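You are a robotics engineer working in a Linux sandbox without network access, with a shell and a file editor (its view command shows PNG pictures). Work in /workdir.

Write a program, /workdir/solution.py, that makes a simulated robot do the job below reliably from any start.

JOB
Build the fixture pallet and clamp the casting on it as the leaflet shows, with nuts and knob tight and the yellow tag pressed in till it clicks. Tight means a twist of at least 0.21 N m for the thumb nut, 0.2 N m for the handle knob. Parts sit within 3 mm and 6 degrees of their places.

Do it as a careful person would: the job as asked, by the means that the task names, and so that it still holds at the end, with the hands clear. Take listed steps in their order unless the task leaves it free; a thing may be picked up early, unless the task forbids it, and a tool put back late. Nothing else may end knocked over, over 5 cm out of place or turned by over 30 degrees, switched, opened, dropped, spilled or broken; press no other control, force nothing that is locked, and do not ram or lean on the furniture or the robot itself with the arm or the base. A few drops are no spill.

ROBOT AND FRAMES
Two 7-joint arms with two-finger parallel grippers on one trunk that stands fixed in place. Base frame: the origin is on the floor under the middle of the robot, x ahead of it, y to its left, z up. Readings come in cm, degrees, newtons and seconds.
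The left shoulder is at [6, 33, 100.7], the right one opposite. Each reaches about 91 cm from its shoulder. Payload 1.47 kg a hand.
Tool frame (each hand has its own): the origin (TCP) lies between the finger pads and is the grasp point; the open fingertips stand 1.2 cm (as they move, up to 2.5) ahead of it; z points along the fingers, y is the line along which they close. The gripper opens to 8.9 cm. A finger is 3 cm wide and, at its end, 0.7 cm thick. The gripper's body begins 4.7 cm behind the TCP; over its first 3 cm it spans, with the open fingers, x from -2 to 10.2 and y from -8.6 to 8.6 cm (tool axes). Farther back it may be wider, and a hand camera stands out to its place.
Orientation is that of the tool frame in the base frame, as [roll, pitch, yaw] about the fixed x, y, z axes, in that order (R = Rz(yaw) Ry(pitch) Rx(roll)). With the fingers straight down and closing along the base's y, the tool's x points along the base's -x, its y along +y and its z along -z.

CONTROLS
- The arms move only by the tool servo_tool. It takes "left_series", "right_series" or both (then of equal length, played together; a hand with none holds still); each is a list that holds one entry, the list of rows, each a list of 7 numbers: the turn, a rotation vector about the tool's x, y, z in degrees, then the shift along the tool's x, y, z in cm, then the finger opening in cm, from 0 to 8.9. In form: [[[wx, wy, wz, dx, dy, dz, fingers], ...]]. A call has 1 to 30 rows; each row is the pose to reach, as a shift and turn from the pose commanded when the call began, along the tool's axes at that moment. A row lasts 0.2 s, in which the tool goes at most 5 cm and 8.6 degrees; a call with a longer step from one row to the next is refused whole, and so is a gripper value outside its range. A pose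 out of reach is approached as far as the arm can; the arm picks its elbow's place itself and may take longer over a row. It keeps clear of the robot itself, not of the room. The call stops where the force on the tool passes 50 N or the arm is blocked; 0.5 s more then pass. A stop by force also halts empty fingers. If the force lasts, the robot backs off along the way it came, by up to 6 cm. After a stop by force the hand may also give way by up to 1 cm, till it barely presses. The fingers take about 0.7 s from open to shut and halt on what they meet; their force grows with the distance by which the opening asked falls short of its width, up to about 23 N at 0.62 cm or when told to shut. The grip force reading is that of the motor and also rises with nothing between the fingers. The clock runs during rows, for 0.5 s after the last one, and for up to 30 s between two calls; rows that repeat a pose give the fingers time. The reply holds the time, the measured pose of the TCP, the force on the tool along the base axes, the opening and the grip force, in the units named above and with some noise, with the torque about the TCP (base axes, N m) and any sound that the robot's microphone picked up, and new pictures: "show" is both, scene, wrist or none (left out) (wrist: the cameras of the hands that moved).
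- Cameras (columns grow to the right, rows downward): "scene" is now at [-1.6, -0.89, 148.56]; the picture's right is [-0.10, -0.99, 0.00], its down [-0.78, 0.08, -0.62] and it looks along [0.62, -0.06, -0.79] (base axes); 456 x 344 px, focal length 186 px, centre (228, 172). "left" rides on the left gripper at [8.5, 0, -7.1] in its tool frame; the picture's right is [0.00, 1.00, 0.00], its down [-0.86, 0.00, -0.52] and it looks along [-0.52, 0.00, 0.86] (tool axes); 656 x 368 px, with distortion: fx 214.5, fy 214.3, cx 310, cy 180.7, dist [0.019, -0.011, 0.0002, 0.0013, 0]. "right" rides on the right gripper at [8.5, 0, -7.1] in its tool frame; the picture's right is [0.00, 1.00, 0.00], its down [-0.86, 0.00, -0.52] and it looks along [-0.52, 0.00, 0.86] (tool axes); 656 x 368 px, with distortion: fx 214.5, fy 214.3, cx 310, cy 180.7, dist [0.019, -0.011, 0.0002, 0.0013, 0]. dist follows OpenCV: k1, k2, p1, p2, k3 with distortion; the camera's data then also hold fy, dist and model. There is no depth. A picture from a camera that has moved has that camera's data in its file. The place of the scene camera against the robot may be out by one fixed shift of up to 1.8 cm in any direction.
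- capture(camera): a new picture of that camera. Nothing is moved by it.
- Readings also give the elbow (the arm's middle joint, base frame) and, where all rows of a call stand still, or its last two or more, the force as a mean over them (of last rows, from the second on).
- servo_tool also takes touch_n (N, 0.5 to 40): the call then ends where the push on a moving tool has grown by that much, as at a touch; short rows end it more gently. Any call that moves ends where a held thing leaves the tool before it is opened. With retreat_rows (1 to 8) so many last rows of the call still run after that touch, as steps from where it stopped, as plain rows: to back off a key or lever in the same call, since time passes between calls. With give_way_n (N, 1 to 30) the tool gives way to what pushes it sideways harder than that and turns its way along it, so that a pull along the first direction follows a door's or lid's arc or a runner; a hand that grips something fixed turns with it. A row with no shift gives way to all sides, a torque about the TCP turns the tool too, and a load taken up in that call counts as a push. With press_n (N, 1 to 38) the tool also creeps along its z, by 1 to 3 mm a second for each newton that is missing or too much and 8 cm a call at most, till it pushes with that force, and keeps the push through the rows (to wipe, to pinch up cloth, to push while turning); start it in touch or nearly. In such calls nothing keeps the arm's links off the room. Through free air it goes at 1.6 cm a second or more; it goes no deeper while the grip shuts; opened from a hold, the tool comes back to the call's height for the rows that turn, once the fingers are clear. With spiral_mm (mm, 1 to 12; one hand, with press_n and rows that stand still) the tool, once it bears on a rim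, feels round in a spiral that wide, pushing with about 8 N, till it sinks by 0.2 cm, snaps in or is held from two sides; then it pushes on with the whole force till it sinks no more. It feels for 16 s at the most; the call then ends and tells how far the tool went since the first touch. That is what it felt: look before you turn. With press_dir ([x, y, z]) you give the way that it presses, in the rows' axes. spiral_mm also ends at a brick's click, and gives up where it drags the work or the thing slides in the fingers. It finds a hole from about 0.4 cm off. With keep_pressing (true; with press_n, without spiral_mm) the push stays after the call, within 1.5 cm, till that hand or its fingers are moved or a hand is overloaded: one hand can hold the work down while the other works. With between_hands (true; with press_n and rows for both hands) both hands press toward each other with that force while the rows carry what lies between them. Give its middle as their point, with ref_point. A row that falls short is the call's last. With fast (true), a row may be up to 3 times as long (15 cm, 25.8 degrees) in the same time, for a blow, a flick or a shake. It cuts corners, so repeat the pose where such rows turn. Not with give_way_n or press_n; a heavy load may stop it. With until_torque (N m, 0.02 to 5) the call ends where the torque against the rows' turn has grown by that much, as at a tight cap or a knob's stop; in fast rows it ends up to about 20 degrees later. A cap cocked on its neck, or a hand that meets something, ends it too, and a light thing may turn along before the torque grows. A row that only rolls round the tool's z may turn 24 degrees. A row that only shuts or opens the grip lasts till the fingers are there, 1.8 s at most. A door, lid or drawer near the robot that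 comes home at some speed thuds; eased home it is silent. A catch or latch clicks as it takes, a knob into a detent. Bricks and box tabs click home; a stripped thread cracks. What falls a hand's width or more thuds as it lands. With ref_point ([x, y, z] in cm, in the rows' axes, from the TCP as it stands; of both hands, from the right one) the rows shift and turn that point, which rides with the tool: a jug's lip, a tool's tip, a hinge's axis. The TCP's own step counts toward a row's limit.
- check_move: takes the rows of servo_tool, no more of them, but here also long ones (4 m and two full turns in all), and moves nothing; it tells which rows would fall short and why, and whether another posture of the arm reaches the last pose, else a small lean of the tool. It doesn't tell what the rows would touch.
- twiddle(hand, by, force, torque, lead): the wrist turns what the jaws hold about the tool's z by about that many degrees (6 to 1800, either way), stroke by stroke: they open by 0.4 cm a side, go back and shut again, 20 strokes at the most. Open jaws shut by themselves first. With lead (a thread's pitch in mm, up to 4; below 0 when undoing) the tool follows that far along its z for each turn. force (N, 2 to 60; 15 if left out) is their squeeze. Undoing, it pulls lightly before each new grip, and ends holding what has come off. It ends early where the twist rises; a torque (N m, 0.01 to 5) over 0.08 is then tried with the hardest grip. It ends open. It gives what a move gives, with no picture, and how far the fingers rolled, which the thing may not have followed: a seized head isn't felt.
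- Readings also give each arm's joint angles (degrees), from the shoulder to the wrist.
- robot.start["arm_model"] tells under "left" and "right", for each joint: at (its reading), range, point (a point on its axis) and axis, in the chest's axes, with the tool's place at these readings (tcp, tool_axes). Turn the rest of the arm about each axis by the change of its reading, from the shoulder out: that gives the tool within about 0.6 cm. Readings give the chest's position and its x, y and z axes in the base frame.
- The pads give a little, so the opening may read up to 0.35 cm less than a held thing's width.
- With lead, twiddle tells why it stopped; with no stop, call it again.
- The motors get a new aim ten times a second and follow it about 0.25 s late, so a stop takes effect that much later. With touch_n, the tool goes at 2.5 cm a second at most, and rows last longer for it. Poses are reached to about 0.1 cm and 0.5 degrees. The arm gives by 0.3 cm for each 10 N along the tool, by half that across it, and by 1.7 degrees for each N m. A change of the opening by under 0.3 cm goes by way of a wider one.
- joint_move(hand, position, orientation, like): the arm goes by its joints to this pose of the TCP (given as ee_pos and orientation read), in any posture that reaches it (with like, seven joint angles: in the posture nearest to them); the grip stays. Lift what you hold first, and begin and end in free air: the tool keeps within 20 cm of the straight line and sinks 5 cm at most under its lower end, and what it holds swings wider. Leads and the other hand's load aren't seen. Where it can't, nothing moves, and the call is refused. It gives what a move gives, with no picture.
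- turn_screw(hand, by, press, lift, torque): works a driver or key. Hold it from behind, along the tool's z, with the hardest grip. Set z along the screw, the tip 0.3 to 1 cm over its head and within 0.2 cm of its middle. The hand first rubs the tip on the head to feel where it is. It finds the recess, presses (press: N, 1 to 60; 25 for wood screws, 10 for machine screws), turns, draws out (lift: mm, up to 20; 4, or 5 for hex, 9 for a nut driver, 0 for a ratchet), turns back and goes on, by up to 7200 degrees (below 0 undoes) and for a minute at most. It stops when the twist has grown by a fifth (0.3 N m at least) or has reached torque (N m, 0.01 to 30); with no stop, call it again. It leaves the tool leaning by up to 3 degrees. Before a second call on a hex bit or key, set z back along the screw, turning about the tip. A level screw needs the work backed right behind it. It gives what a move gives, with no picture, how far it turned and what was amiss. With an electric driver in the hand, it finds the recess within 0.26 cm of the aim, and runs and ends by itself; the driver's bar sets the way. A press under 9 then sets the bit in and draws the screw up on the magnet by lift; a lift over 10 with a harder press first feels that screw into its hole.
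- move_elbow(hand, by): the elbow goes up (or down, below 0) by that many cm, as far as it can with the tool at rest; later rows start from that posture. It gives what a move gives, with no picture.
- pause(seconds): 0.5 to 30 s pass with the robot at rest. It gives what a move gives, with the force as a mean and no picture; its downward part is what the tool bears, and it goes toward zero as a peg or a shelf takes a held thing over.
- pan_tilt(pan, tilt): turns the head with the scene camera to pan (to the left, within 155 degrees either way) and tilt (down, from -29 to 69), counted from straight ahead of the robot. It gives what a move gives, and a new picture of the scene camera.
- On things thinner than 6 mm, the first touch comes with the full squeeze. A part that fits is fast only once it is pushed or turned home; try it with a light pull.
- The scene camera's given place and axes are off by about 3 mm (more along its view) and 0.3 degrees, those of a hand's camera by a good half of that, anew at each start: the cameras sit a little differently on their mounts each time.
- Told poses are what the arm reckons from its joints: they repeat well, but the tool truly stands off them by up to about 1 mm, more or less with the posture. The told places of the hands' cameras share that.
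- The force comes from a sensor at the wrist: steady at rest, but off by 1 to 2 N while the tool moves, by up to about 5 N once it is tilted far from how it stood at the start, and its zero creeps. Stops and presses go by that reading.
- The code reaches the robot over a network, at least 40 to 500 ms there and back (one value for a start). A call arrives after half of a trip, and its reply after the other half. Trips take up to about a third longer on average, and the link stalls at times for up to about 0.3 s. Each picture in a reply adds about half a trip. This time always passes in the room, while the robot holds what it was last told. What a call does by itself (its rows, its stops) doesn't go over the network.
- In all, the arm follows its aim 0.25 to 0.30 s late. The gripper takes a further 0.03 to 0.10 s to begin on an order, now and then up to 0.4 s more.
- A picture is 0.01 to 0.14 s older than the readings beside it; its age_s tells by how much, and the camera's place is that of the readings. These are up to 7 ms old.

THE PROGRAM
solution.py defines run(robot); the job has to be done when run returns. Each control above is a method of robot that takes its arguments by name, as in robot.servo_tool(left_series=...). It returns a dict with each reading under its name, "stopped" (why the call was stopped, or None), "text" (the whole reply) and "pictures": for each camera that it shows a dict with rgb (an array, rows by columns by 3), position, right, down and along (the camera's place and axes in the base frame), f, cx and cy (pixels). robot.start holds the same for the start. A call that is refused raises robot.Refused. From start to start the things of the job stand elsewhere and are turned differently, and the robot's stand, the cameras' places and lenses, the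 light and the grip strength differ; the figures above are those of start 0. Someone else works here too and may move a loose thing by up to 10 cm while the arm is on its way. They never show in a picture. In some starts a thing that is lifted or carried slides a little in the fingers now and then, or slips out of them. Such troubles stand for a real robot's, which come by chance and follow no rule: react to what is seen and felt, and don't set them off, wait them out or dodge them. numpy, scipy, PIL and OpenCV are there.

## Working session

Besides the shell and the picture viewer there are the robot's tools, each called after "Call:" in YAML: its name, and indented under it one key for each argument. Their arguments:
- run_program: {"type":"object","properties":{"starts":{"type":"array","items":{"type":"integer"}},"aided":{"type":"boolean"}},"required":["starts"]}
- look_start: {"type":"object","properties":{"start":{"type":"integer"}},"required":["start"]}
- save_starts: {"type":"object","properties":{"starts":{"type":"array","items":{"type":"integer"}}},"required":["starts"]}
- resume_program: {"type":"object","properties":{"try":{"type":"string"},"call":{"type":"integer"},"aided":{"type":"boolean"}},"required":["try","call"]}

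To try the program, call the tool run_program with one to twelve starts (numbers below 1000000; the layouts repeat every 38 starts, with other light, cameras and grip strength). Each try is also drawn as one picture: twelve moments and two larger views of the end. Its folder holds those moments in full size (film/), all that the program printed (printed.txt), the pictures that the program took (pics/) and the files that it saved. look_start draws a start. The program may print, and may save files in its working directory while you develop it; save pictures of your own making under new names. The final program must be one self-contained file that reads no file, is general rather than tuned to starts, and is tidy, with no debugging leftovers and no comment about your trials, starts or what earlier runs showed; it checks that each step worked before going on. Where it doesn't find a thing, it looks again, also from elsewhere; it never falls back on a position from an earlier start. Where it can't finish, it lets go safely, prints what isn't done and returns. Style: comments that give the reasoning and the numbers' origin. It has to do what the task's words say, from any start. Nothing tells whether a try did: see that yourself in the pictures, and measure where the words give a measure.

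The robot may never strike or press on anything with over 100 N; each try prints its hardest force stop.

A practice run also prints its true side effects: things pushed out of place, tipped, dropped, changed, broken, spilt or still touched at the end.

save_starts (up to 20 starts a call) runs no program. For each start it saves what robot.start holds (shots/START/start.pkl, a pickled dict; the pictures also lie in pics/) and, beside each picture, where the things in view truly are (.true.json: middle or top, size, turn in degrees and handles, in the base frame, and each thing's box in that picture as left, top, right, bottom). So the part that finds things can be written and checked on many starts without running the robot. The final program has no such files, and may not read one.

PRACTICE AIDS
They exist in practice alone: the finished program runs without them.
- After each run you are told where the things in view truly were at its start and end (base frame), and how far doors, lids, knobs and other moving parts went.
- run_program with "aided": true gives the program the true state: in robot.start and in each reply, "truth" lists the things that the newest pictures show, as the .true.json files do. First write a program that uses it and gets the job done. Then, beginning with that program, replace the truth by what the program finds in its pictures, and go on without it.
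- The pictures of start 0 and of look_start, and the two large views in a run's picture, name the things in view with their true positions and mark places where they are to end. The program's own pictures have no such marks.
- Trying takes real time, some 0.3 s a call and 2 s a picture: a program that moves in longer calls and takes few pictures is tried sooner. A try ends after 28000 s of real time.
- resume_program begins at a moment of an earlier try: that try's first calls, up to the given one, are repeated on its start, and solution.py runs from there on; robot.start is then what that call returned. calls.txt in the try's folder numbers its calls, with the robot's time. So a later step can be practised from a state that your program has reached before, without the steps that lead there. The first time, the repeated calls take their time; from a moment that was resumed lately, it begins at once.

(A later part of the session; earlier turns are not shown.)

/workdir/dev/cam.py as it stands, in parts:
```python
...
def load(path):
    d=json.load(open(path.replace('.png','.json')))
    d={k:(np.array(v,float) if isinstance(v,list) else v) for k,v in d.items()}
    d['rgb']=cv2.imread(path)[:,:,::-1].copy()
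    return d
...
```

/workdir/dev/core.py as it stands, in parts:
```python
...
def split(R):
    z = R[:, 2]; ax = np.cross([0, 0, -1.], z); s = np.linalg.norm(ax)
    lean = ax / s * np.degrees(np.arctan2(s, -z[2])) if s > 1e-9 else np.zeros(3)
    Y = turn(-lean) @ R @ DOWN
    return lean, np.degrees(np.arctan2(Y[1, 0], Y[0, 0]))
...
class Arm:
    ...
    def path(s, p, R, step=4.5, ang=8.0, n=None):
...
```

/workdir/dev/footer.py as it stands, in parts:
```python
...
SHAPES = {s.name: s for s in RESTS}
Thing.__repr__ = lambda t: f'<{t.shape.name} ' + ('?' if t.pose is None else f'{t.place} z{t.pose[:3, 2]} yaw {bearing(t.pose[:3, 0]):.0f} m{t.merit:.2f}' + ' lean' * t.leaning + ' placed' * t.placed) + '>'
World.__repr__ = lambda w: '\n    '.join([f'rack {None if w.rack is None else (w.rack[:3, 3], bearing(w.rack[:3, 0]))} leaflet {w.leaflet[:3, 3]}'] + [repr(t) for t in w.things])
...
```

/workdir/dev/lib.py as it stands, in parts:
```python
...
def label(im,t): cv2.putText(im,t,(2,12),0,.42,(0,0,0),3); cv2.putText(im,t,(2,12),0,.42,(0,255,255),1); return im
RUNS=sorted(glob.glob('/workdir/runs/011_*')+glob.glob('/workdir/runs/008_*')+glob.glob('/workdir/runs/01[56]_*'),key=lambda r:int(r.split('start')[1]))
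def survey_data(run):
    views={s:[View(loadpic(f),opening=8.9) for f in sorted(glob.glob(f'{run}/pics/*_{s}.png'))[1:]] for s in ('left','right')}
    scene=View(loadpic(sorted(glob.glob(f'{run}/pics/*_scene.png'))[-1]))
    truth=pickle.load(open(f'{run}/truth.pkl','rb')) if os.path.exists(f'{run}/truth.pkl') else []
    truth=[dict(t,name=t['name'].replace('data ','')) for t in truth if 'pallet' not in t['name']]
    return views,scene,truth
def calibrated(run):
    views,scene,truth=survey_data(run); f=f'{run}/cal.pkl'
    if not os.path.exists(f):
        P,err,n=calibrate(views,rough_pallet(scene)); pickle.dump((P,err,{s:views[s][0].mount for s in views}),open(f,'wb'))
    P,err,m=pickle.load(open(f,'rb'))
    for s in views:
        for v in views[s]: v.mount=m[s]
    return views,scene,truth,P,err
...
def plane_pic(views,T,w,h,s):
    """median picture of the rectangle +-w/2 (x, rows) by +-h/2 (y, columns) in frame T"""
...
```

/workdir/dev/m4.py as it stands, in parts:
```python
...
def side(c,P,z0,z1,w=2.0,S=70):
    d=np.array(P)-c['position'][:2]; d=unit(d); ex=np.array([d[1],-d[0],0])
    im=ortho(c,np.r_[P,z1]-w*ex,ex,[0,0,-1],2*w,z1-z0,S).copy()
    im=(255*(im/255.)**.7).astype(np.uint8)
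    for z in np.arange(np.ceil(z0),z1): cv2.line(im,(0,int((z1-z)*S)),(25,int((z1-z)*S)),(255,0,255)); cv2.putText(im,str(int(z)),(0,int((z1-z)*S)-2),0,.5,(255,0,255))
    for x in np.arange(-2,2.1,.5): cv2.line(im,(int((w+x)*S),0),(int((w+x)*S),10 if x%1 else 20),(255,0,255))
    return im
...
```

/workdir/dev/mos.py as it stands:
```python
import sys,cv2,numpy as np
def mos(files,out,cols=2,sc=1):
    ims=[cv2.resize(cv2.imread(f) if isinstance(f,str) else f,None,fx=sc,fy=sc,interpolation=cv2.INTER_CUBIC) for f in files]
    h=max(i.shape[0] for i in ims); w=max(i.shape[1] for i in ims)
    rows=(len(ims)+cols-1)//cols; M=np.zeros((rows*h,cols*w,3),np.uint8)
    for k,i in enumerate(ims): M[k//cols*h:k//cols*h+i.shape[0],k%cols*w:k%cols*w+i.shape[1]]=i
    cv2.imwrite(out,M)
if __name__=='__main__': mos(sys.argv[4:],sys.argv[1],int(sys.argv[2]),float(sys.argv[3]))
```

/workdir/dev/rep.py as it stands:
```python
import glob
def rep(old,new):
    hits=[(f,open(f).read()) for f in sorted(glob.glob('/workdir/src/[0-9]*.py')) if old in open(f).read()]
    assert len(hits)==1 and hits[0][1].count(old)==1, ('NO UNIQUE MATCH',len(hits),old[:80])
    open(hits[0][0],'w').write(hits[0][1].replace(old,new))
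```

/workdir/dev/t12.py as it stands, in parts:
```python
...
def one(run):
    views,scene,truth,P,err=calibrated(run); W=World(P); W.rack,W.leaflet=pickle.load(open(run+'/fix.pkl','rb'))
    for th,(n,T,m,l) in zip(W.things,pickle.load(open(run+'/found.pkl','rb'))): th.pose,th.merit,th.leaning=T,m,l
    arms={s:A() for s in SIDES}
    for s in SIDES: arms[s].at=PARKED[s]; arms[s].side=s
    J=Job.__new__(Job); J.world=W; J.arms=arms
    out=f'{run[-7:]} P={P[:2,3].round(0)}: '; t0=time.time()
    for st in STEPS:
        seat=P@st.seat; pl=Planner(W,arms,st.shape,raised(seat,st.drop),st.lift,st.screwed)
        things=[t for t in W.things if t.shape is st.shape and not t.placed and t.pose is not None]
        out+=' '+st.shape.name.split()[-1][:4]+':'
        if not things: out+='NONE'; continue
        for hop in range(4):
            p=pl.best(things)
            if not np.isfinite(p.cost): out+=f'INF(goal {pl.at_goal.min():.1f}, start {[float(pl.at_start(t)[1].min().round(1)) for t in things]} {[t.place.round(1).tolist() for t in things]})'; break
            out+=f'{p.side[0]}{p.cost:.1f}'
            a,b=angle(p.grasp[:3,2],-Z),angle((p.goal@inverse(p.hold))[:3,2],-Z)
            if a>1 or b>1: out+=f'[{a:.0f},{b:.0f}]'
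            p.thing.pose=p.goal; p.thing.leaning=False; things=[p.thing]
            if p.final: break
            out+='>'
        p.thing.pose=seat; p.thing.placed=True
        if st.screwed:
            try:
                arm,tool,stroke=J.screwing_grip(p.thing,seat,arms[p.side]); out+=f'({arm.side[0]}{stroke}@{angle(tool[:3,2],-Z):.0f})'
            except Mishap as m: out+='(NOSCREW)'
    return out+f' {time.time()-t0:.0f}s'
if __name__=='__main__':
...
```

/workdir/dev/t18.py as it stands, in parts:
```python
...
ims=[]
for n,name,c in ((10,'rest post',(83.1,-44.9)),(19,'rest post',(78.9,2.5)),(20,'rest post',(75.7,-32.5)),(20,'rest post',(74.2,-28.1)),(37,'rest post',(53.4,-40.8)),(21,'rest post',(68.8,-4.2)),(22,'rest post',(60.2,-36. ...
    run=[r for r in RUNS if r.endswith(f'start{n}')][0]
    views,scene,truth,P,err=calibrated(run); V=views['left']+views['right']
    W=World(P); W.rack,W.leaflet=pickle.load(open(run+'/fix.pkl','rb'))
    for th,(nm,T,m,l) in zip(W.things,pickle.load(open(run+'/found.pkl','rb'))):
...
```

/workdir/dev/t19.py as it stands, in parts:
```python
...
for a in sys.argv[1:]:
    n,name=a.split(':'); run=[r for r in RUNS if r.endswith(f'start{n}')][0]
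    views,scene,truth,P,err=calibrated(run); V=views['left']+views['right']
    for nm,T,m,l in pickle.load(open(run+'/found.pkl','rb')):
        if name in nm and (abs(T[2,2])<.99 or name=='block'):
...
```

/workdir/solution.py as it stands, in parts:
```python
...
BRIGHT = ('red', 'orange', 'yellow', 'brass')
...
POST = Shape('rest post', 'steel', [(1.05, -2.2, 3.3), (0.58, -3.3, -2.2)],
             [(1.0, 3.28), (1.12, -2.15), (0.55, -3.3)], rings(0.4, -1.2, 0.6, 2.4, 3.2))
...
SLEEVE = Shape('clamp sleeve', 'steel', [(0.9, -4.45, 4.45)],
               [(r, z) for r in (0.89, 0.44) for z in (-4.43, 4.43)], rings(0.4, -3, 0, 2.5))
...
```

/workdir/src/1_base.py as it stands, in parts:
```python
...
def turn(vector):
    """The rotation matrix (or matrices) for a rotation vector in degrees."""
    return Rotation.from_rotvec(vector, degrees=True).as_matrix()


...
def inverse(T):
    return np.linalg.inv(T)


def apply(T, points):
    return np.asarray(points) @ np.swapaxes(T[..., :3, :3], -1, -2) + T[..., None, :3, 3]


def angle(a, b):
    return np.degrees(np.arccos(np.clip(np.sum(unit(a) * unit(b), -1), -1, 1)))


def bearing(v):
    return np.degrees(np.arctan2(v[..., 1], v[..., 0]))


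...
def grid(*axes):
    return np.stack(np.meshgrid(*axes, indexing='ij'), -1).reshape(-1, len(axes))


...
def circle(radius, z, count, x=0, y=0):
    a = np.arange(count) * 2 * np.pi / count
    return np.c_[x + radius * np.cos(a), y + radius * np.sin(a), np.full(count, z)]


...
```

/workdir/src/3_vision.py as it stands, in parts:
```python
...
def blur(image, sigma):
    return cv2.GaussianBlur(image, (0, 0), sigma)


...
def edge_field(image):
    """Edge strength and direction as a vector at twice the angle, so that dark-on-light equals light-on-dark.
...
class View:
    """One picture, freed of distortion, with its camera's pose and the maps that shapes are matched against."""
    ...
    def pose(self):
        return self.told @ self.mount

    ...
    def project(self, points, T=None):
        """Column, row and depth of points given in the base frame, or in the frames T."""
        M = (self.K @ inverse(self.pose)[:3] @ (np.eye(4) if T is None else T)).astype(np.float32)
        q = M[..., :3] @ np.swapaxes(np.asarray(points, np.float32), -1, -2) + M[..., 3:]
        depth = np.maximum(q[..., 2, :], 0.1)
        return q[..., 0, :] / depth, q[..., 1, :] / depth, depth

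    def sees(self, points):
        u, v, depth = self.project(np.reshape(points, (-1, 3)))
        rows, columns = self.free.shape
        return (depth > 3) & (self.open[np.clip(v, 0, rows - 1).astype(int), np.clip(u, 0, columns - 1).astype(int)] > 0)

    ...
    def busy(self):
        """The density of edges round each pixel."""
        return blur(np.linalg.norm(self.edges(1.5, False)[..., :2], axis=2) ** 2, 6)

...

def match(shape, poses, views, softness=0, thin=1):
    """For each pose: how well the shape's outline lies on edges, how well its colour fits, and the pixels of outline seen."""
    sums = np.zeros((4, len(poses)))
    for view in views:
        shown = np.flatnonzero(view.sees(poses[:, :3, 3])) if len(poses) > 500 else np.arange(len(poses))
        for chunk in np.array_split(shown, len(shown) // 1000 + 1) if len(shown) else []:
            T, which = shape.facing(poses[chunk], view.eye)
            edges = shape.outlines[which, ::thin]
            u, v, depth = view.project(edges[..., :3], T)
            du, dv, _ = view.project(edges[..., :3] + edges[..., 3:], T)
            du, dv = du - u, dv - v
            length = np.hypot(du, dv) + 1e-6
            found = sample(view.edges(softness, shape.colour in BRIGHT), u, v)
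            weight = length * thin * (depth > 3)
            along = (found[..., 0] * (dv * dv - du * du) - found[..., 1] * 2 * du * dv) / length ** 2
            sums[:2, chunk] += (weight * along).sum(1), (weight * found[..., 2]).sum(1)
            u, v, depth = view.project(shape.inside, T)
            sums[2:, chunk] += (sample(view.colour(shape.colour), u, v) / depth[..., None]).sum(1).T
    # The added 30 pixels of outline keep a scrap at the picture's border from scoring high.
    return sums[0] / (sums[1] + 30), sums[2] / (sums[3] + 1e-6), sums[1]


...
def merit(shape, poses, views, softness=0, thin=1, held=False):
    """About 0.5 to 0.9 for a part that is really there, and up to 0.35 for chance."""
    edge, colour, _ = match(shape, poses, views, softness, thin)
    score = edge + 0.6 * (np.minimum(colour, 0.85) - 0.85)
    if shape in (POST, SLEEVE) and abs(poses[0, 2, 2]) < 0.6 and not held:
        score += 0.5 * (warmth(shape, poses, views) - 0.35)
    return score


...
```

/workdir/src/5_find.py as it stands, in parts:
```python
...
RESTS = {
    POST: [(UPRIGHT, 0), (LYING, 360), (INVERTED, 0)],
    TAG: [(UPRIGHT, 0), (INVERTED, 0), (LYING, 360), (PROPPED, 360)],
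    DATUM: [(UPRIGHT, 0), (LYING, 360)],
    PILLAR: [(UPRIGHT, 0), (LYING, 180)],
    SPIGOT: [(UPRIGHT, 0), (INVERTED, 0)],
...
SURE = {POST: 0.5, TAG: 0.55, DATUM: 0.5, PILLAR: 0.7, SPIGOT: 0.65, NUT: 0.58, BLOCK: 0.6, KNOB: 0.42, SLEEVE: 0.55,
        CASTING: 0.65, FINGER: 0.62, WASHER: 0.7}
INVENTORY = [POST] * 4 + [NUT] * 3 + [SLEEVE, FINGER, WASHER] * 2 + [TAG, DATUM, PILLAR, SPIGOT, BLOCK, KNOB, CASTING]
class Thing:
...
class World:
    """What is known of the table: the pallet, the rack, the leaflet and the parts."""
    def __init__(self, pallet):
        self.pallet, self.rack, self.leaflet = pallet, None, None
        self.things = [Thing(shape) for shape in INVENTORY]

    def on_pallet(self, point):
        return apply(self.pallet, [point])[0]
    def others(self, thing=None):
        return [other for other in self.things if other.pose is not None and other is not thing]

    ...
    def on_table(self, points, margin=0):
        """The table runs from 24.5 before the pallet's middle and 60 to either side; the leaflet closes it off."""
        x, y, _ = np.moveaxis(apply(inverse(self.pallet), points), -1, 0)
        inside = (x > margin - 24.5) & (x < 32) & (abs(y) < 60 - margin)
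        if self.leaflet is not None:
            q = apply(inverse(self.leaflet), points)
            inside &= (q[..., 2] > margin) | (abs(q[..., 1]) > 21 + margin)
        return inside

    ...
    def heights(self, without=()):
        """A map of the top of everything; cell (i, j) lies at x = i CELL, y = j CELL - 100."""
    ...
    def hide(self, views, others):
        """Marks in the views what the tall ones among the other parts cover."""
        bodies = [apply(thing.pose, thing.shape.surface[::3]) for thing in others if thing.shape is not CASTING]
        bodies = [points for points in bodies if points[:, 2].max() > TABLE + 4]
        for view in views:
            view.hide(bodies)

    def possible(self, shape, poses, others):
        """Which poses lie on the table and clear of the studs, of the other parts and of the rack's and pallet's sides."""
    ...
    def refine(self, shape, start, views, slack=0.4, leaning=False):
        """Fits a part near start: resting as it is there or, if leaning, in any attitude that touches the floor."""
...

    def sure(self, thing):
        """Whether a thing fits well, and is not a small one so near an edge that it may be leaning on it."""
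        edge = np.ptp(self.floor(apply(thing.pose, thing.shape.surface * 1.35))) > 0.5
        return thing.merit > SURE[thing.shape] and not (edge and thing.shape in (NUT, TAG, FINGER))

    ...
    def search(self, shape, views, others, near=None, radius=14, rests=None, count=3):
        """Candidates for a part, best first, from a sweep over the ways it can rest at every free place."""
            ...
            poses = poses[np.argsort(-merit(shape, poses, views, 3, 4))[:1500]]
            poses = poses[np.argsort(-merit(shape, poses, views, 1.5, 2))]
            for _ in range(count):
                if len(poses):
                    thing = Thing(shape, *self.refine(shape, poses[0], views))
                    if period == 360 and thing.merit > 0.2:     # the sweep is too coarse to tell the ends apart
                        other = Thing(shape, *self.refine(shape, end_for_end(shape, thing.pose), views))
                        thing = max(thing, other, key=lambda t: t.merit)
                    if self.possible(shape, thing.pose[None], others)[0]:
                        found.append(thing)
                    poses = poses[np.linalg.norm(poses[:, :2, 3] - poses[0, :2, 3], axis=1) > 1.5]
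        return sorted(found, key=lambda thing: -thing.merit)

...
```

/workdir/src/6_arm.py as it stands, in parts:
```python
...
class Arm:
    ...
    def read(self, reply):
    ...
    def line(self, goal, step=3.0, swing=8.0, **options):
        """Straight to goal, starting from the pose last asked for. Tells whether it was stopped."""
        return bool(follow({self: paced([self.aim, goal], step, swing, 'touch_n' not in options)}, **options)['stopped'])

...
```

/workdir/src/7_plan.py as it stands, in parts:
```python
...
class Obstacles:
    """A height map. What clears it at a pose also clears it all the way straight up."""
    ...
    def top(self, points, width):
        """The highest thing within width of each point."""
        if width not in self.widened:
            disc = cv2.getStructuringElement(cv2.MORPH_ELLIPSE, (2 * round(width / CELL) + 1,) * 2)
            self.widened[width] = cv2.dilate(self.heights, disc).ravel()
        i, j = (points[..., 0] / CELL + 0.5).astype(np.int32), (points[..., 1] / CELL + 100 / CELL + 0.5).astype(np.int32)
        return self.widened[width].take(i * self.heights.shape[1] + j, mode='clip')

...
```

View /tmp/v.png

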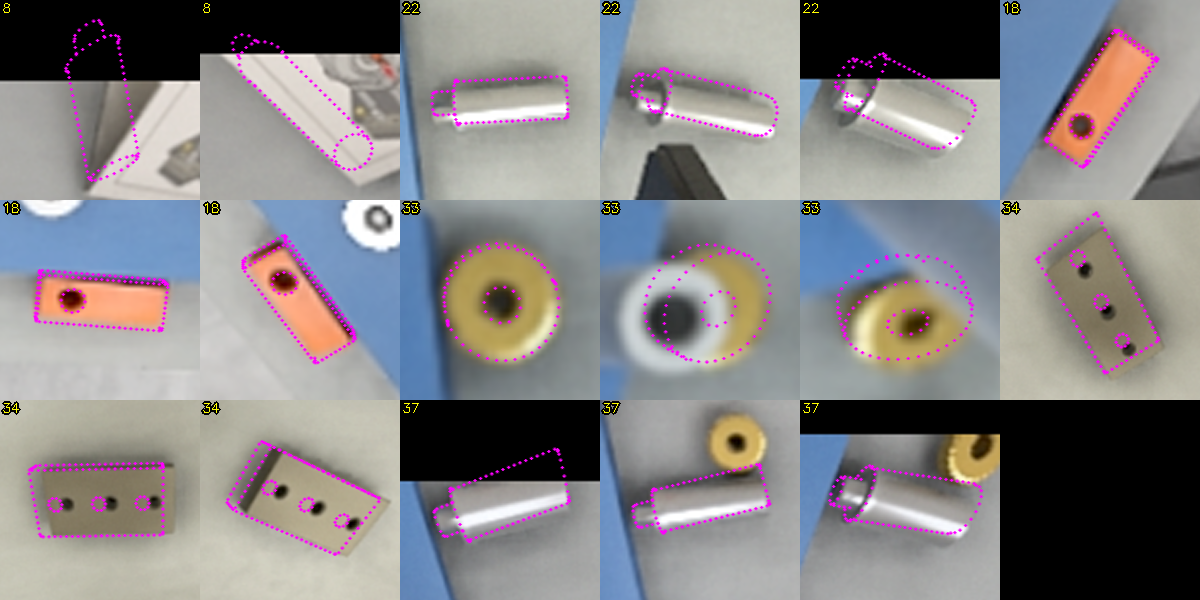

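```bash
cd /workdir/dev && cat > t20.py <<'E'
from lib import *
cv2.setNumThreads(1)
def edges_for(clip):
    @functools.lru_cache(60)
    def edges(self, softness, coloured):
        if softness:
            gain = np.float32([np.hypot(1, softness / 1.1)] * 2 + [1])
            return blur(self.edges(0, coloured), softness) * gain
        im=self.rgb.astype(np.float32)
        if clip:
            g=im.mean(2,keepdims=True); small=cv2.resize(g,None,fx=.125,fy=.125,interpolation=cv2.INTER_AREA).astype(np.uint8)
            bg=cv2.resize(cv2.medianBlur(small,9),g.shape[1::-1]).astype(np.float32)[...,None]
            bg=np.maximum(bg,np.median(g[::4,::4]))
            im=im*np.minimum(1,clip*bg/(g+1e-3))
        field = edge_field(blur(im, 0.7))
        return np.dstack([field * self.free[..., None], self.free]).astype(np.float32)
    return edges
def one(n):
    run=[r for r in RUNS if r.endswith(f'start{n}')][0]
    views,scene,truth,P,err=calibrated(run); V=views['left']+views['right']
    W=World(P); W.rack,W.leaflet=pickle.load(open(run+'/fix.pkl','rb'))
    for th,(nm,T,m,l) in zip(W.things,pickle.load(open(run+'/found.pkl','rb'))):
        th.pose=T if T is not None and not (nm=='rest post' and T[2,2]<.9) else None
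    ts=[t for t in truth if t['name']=='rest post' and t['tilt']>80]; out=f'{n}:'
    for clip in (0,1.15,1.05):
        View.edges=edges_for(clip); W.hide(V,W.others())
        f=W.search(POST,V,W.others(),rests=RESTS[POST][1:2],count=4)
        out+=f'  [{clip}] '+' '.join(f"{t.merit:.2f}"+(f"({d:.2f})" if (d:=min(np.linalg.norm(t.place-x['centre']) for x in ts))<3 else '') for t in f[:len(ts)+1])
    return out
from multiprocessing import Pool
with Pool(2) as p:
    for o in p.imap(one,(5,8,11,17,21,22,23,24,37)): print(o)
d=[]
for run in RUNS:
    if os.path.exists(run+'/truth.pkl'):
        L=pickle.load(open(run+'/fix.pkl','rb'))[1]
        for t in pickle.load(open(run+'/truth.pkl','rb')):
            q=apply(inverse(L),[t['centre']])[0]
            if q[2]<3: d.append((round(abs(q[1]),1),round(q[2],1)))
print(sorted(set(d))[:8])
E
python t20.py
```

```text
5:  [0] 0.56(0.11) 0.56(0.11) 0.50(0.39)  [1.15] 0.59(0.12) 0.59(0.11) 0.50(0.31)  [1.05] 0.60(0.11) 0.60(0.12) 0.50(0.26)
8:  [0] 0.45 0.35(1.18)  [1.15] 0.46 0.43(0.15)  [1.05] 0.48(0.11) 0.48(0.11)
11:  [0] 0.78(0.10) 0.78(0.10) 0.50(0.08)  [1.15] 0.80(0.10) 0.80(0.10) 0.57(0.22)  [1.05] 0.81(0.10) 0.81(0.10) 0.61(0.18)
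17:  [0] 0.56(0.17) 0.56(0.17)  [1.15] 0.57(0.18) 0.57(0.18)  [1.05] 0.57(0.19) 0.57(0.18)
21:  [0] 0.56(1.36) 0.55(0.22)  [1.15] 0.56(0.23) 0.56(0.22)  [1.05] 0.56(0.23) 0.56(0.22)
22:  [0] 0.40(0.62) 0.39(0.65)  [1.15] 0.45(0.33) 0.45(0.34)  [1.05] 0.50(0.11) 0.47(0.30)
23:  [0] 0.68(0.07) 0.68(0.07) 0.56(0.29)  [1.15] 0.70(0.07) 0.70(0.07) 0.58(0.28)  [1.05] 0.71(0.07) 0.71(0.07) 0.58(0.29)
24:  [0] 0.43(0.07) 0.43(0.07)  [1.15] 0.48(0.08) 0.48(0.08)  [1.05] 0.51(0.08) 0.51(0.08)
37:  [0] 0.36 0.29(0.45)  [1.15] 0.41(0.48) 0.28  [1.05] 0.42(0.44) 0.27
[(np.float64(24.8), np.float64(1.3)), (np.float64(26.2), np.float64(1.8)), (np.float64(28.1), np.float64(-0.1)), (np.float64(28.2), np.float64(1.0)), (np.float64(28.7), np.float64(-5.4)), (np.float64(29.6), np.float64(-3.2)), (np.float64(29.7), np.float64(-4.7)), (np.float64(30.2), np.float64(1.7))]
```

```bash
cd /workdir/dev && python - <<'E'
from rep import rep
rep('''    def edges(self, softness, coloured):
        """The edges and whether a pixel is free. For coloured parts edges of hue count too: they know neither shadow nor glare."""
        if softness:
            gain = np.float32([np.hypot(1, softness / 1.1)] * 2 + [1])      # makes up for what the blur takes
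            return blur(self.edges(0, coloured), softness) * gain
        field = edge_field(blur(self.rgb.astype(np.float32), 0.7))
        if coloured:
''','''    def edges(self, softness, kind):
        """The edges and whether a pixel is free, as suits a 'plain', a 'coloured' or a 'glaring' part."""
        if softness:
            gain = np.float32([np.hypot(1, softness / 1.1)] * 2 + [1])      # makes up for what the blur takes
            return blur(self.edges(0, kind), softness) * gain
        image = self.rgb.astype(np.float32)
        if kind == 'glaring':       # the streak along a lying steel bar would pass for its side
            grey = image.mean(2)
            table = cv2.medianBlur(cv2.resize(grey, None, fx=1 / 8, fy=1 / 8, interpolation=cv2.INTER_AREA).astype(np.uint8), 9)
            table = np.maximum(cv2.resize(table, grey.shape[::-1]), np.median(grey[::4, ::4]))
            image *= np.minimum(1, 1.05 * table / (grey + 0.01))[..., None]
        field = edge_field(blur(image, 0.7))
        if kind == 'coloured':      # edges of hue know neither shadow nor glare
''')
rep("self.edges(1.5, False)","self.edges(1.5, 'plain')")
rep('''    sums = np.zeros((4, len(poses)))
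    for view in views:''','''    sums = np.zeros((4, len(poses)))
    kind = 'coloured' if shape.colour in BRIGHT else 'glaring' if lying_bar(shape, poses) else 'plain'
    for view in views:''')
rep("view.edges(softness, shape.colour in BRIGHT)","view.edges(softness, kind)")
rep('''def match(shape, poses''','''def lying_bar(shape, poses):
    return shape in (POST, SLEEVE) and abs(poses[0, 2, 2]) < 0.6


def match(shape, poses''')
rep("    if shape in (POST, SLEEVE) and abs(poses[0, 2, 2]) < 0.6 and not held:","    if lying_bar(shape, poses) and not held:")
rep("(abs(q[..., 1]) > 21 + margin)","(abs(q[..., 1]) > 23.5 + margin)")
rep('''    def sure(self, thing):''','''    def polish(self, shape, start, views):
        """Like refine, from five starts: an edge is easily taken for its shadow's or for the next one of the part."""
        starts = pose(np.vstack([np.zeros(3), circle(0.6, 0, 4) @ turn(Z * bearing(start[:3, 0] + start[:3, 2])).T])) @ start
        return max((self.refine(shape, T, views, 0.25) for T in starts), key=lambda result: result[1])

    def sure(self, thing):''')
rep('''                    if self.possible(shape, thing.pose[None], others)[0]:
                        found.append(thing)
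''','''                    if 0.25 < thing.merit < SURE[shape] + 0.1:
                        thing = max(thing, Thing(shape, *self.polish(shape, thing.pose, views)), key=lambda t: t.merit)
                    thing.merit -= 0.15 * sum(s is shape and np.linalg.norm(p - thing.place) < 3 for s, p in self.blanks)
                    if self.possible(shape, thing.pose[None], others)[0]:
                        found.append(thing)
''')
rep('''        self.things = [Thing(shape) for shape in INVENTORY]
''','''        self.things = [Thing(shape) for shape in INVENTORY]
        self.blanks = []        # (shape, place) where a closer look showed no such part
''')
E
time python t8.py 2>&1 | tee /tmp/t8.out
```

```text
0 15s  nut:72@30L  nut:50@61  nut:49@90
1 11s nger:63@90
2 11s nger:69@157L
3 18s nger:59@154L  nut:43@90?
4 15s  nut:37@61
5 18s post:63@180? post:60@90
   MISSED rest post [68.0, -46.6, 75.1] 91
6 10s
7 15s
8 14s llar:73@90 post:47@90
9 10s llar:82@90 nger:59@28L
10 10s
11 18s llar:87@90 post:80@90 post:60@90
12 15s  nut:54@46L  nut:46@90
13 10s
14 11s
15 13s  nut:51@61
16 10s
17 15s post:57@90
18 15s nger:62@18L!0
19 15s tag:43@56L
20 9s
21 22s post:56@90
22 21s post:50@90  nut:42@90
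23 15s nger:74@154L post:71@90 post:58@90
24 16s llar:73@90 post:51@90
25 12s
26 11s
27 15s
28 18s llar:80@90
29 18s llar:82@90  nut:47@90?
30 16s
31 16s  nut:50@180
32 20s nger:49  nut:43@57L
33 22s  nut:70@15L!0
34 18s
35 17s  nut:72@24L
36 19s
37 14s post:42@90
real	4m54.144s
user	9m26.040s
sys	0m6.891s
```

```bash
cd /workdir/dev && python - <<'E'
p='t12.py'; s=open(p).read()
s=s.replace("out=f'{run[-7:]} P={P[:2,3].round(0)}: '","out=f'{run.split(\"start\")[1]} {P[0,3]:.0f},{P[1,3]:.0f}:'")
s=s.replace("        out+=' '+st.shape.name.split()[-1][:4]+':'\n","        before=out; worst=0; out+=' '+st.shape.name.split()[-1][:4]+':'\n")
s=s.replace("            if a>1 or b>1: out","            worst=max(worst,p.cost,3.5*(max(a,b)>31))\n            if a>1 or b>1: out")
s=s.replace("out+=f'INF(goal","worst=9; out+=f'INF(goal")
s=s.replace("out+=f'({arm.side[0]}{stroke}@{angle(tool[:3,2],-Z):.0f})'","out+=f'({arm.side[0]}{stroke}@{angle(tool[:3,2],-Z):.0f})'; worst=max(worst,3.5*(stroke<100))")
s=s.replace("out+='(NOSCREW)'\n","out+='(NOSCREW)'; worst=9\n        if worst<3.5: out=before\n")
open(p,'w').write(s)
E
time python t12.py 2>&1 | tee /tmp/t12.out
```

```text
0 63,-4: tag:r3.8[30,30] nut:r4.3[1,60](r300@0) nut:l6.5[0,30]>l2.7[30,30](l120@30) nut:r5.5>r2.9[60,30](r285@0) 7s
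1 58,1: fing:r7.6>l2.0 fing:INF(goal 0.4, start [0.4] [[36.0, -18.6, 74.9]]) 7s
2 63,-4: ball:r4.9[45,45] fing:l4.0[15,15] fing:INF(goal 0.4, start [2.2] [[57.4, -17.9, 75.4]]) nut:r2.8[30,30](r90@30) 6s
3 58,11: ball:r3.3[45,45] fing:r3.6[30,30] fing:INF(goal 0.4, start [inf] [[46.6, -3.2, 75.3]]) nut:l4.5[30,30](l285@0) nut:l6.0>l2.9[60,30](l300@0) 7s
4 63,11: tag:r3.8[45,45] ball:r4.4[45,45] slee:r4.7[45,45] nut:r5.1[15,15]>l1.6[15,15](l270@0) nut:r7.3[14,15]>r3.9[60,30](r300@0) 12s
5 68,1: post:r8.9[30,60]>r3.0[45,45] post:INF(goal 0.0, start [inf] [[83.8, -36.8, 75.0]]) tag:r4.1[45,45] ball:r4.8[60,60] slee:r4.4[45,45] fing:r6.2>l3.3[30,30] wash:l4.0[30,30] nut:l3.6[30,30](l105@30) 7s
6 68,11: post:r2.5[45,45] tag:r3.4[45,45] ball:INF(goal 2.4, start [inf] [[83.3, -29.5, 76.7]]) slee:r6.6[15,15]>l2.5[30,30] fing:INF(goal 0.8, start [1.2, inf] [[65.3, -36.7, 74.5], [56.5, -1.6, 74.5]]) fing:INF(goal 0.4, start [inf] [[56.5, -1.6, 74.5]]) nut:r8.2[45,45]>l2.4[30,30](l120@30) nut:l5.4[60,60](l300@0) 12s
7 63,6: post:r4.2[30,30] ball:r3.7[45,45] slee:r3.9[45,45] fing:INF(goal 0.4, start [2.7] [[50.7, -39.6, 74.5]]) 6s
8 58,1: post:r3.8[30,60] pill:r3.2[45,45] fing:r3.5[15,15] 6s
9 63,6: ball:l10.5[45,45]>r3.6[45,45] pill:r6.4[15,15]>r2.6[60,30] slee:r3.9[45,45] fing:l3.5[43,15] fing:INF(goal 0.4, start [inf] [[48.1, -8.0, 74.5]]) nut:l3.9[15,15](l135@15) 7s
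10 63,-4: 5s
11 63,6: post:r6.1>r3.0[30,60] post:r8.7[30,30]>r3.4[45,45] ball:r4.4[60,60] pill:INF(goal 0.4, start [inf] [[83.2, -34.8, 75.8]]) slee:r4.2[30,30] nut:r4.0>l1.7[15,15](l135@15) 8s
12 58,6: ball:r3.5[15,15] nut:r7.9[29,15]>l4.3[30,60](l300@0) nut:r9.7[47,45]>r3.0[60,30](r270@0) 8s
13 68,1: ball:r10.1>r4.8[45,45] slee:r4.5[45,45] wash:l4.0[30,30] nut:r5.1>l2.8[30,30](l105@30) nut:r3.5[30,30](r300@0) 11s
14 48,6: 8s
15 58,11: ball:r3.8[30,30] slee:r3.7[30,30] nut:l2.5[31,30](l300@0) 6s
16 63,-4: ball:r3.8[45,45] nut:r2.9[30,30](r90@30) 6s
17 53,1: post:r7.2[15,15]>r3.4[30,60] fing:r3.6 6s
18 63,1: post:r4.4[45,45] tag:INF(goal 0.4, start [inf] [[90.3, -33.8, 74.8]]) ball:r3.6[45,45] fing:INF(goal 0.6, start [inf, 1.8] [[58.7, -43.4, 74.5], [42.0, -34.3, 74.6]]) nut:r3.7[30,30](r60@30) 7s
19 63,16: tag:l2.5[11,45] ball:l8.4[30,30]>l2.5[15,15] slee:l3.9[30,30] nut:l3.5[30,30](l270@0) nut:r3.8[30,30](r300@0) 6s
20 53,-4: 7s
21 53,11: post:r6.4[15,15]>r3.4[60,30] fing:INF(goal 0.4, start [inf] [[44.3, -2.2, 74.5]]) 7s
22 58,11: post:r3.4[30,60] ball:r3.4[45,45] slee:r3.5[30,30] fing:INF(goal 0.4, start [inf] [[58.5, -1.3, 74.5]]) nut:r3.7[15,15]>l0.3(l285@0) nut:l6.4[15,15]>l3.2[60,30](l300@0) 7s
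23 53,6: post:r5.8>r2.9[30,60] post:r6.6[15,15]>r3.3[60,30] ball:r7.0[15,15]>l1.8[15,15] 9s
24 53,11: post:INF(goal 0.0, start [inf] [[37.8, 0.5, 75.0]]) pill:r3.6[45,45] 6s
25 63,1: ball:r4.0[45,45] nut:r3.6[30,30](r60@30) 6s
26 68,6: post:INF(goal 0.0, start [inf] [[91.4, -18.3, 77.3]]) ball:INF(goal 2.0, start [inf] [[84.5, -0.4, 76.7]]) slee:r5.2[45,45] fing:l4.1[45,45] nut:l3.7[30,30](l105@30) 10s
27 53,1: 8s
28 63,1: post:r4.1[45,45] ball:r4.1[60,60] pill:INF(goal 0.5, start [3.4] [[78.9, -30.5, 75.8]]) 7s
29 53,11: pill:r4.9>l2.6[60,30] nut:l5.7>l3.0[60,30](l300@0) 8s
30 63,1: ball:r3.9[45,45] nut:r3.7[30,30](r60@30) 7s
31 63,1: tag:INF(goal 0.4, start [inf] [[77.1, -29.6, 74.8]]) ball:r3.6[45,45] fing:INF(goal 0.6, start [0.9, 3.1] [[61.8, -17.9, 76.1], [73.8, -43.4, 74.5]]) nut:INF(goal 0.0, start [inf] [[73.5, -11.0, 74.8]])(l300@0) 10s
32 48,11: nut:r4.8[12,45]>r0.2(r285@0) 9s
33 58,11: tag:r3.0[45,45] ball:r4.3[45,45] nut:r4.9[12,15]>l0.3(l300@0) 8s
34 58,-4: tag:r3.6[30,30] fing:r6.9>l3.1[15,15] 7s
35 58,11: ball:r3.8[45,45] slee:l3.6[30,30] nut:r4.9[21,45]>l0.3(l300@0) 7s
36 53,11: fing:INF(goal 0.4, start [inf] [[43.1, -2.6, 74.5]]) 7s
37 53,6: post:INF(goal 0.0, start [2.3] [[53.8, -40.8, 75.0]]) 7s
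real	2m32.695s
user	4m53.634s
sys	0m1.421s
```

```bash
cd /workdir/dev && cat > t21.py <<'E'
"""close top views with the height map's contours: n:x,y ..."""
from lib import *
def world_of(n):
    run=[r for r in RUNS if r.endswith(f'start{n}')][0]
    views,scene,truth,P,err=calibrated(run); V=views['left']+views['right']
    W=World(P); W.rack,W.leaflet=pickle.load(open(run+'/fix.pkl','rb'))
    for th,(nm,T,m,l) in zip(W.things,pickle.load(open(run+'/found.pkl','rb'))): th.pose,th.merit,th.leaning=T,m,l
    return W,V
if __name__=='__main__':
    ims=[]
    for a in sys.argv[1:]:
        n,c=a.split(':'); c=np.array([float(x) for x in c.split(',')]+[74.8]); W,V=world_of(n); s=18
        v=min((v for v in V if v.sees(c)[0]),key=lambda v:angle(v.eye-c,Z)); im=plane_pic([v],pose(c),16,16,s); im=(255*(im/255.)**.7).astype(np.uint8)
        a=-(np.arange(16*s)+.5)/s+8; H=Obstacles(W.heights()).top(grid(a,a,[0])+c,0).reshape(len(a),-1)
        e=(abs(H-np.roll(H,1,0))>.3)|(abs(H-np.roll(H,1,1))>.3); im[e]=(255,0,255)
        ims.append(label(im,f'{n} {c[:2]}'))
    mos(ims,'/tmp/v.png',5)
E
python t21.py 1:36,-18.6 2:57.4,-17.9 3:46.6,-3.2 6:65.3,-36.7 6:56.5,-1.6 7:50.7,-39.6 9:48.1,-8 18:58.7,-43.4 18:42,-34.3 21:44.3,-2.2 22:58.5,-1.3 31:61.8,-17.9 31:73.8,-43.4 36:43.1,-2.6 24:37.8,0.5 37:53.8,-40.8 28:78.9,-30.5 31:77.1,-29.6 31:73.5,-11 26:84.5,-0.4
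```

```text
(no output)
```

View /tmp/v.png

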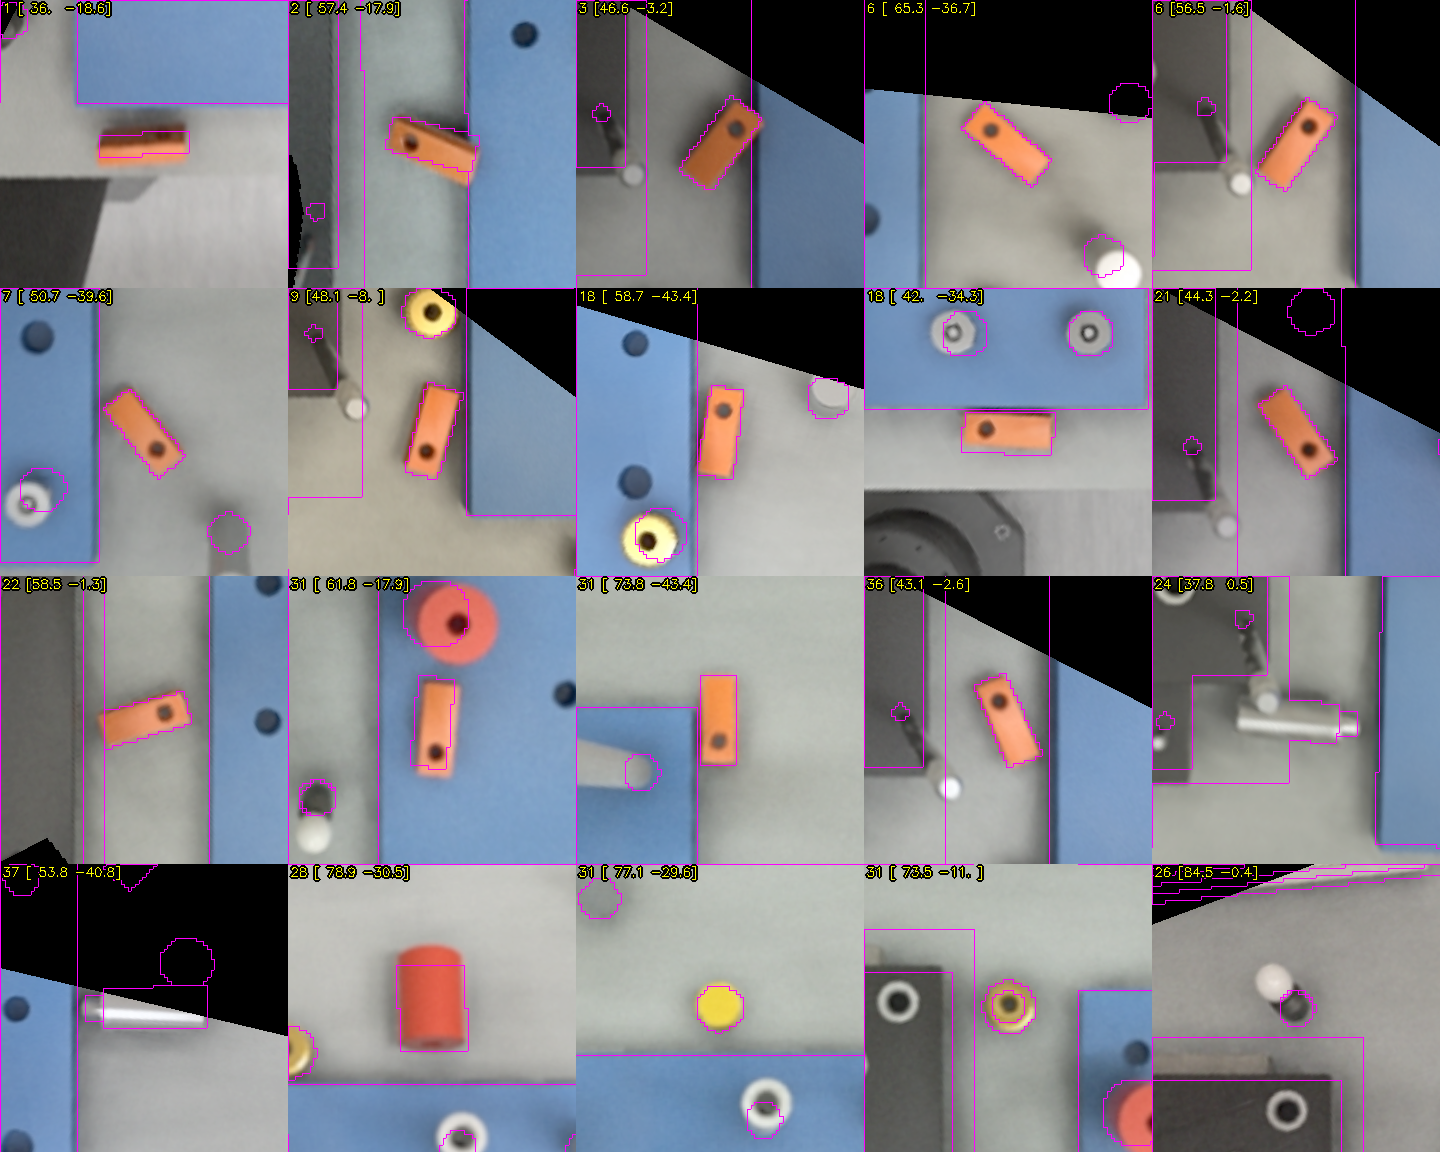

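```bash
cd /workdir/dev && cat > t22.py <<'E'
from t21 import *
W,V=world_of(30); P=W.pallet; ims=[]
def box(v,im,lo,hi,col,A):
    c=grid(*zip(lo,hi)); u,w,_=v.project(apply(P,c)); q=np.c_[u,w,np.ones(8)]@A.T
    for i,j in itertools.combinations(range(8),2):
        if (c[i]!=c[j]).sum()==1: cv2.line(im,tuple(np.int32(q[i])),tuple(np.int32(q[j])),col,1,cv2.LINE_AA)
for k in (0,2,7,12,14,15):
    v=V[k]; u,w,d=v.project(apply(P,[[-2,0,-1]])); s=480/(42*v.K[0,0]/d[0]); A=np.array([[s,0,240-s*u[0]],[0,s,200-s*w[0]]])
    im=(255*(cv2.warpAffine(v.rgb[:,:,::-1],A,(480,400),flags=cv2.INTER_CUBIC)/255.)**.55).astype(np.uint8)
    box(v,im,(-12.5,-8.75,-3.2),(12.5,8.75,0),(255,0,255),A); box(v,im,(-17.7,-4.6,-3.2),(-12.5,4.6,-.3),(0,255,0),A)
    ims.append(label(im,str(k)))
mos(ims,'/tmp/v.png',3)
E
python t22.py
```

```text
(no output)
```

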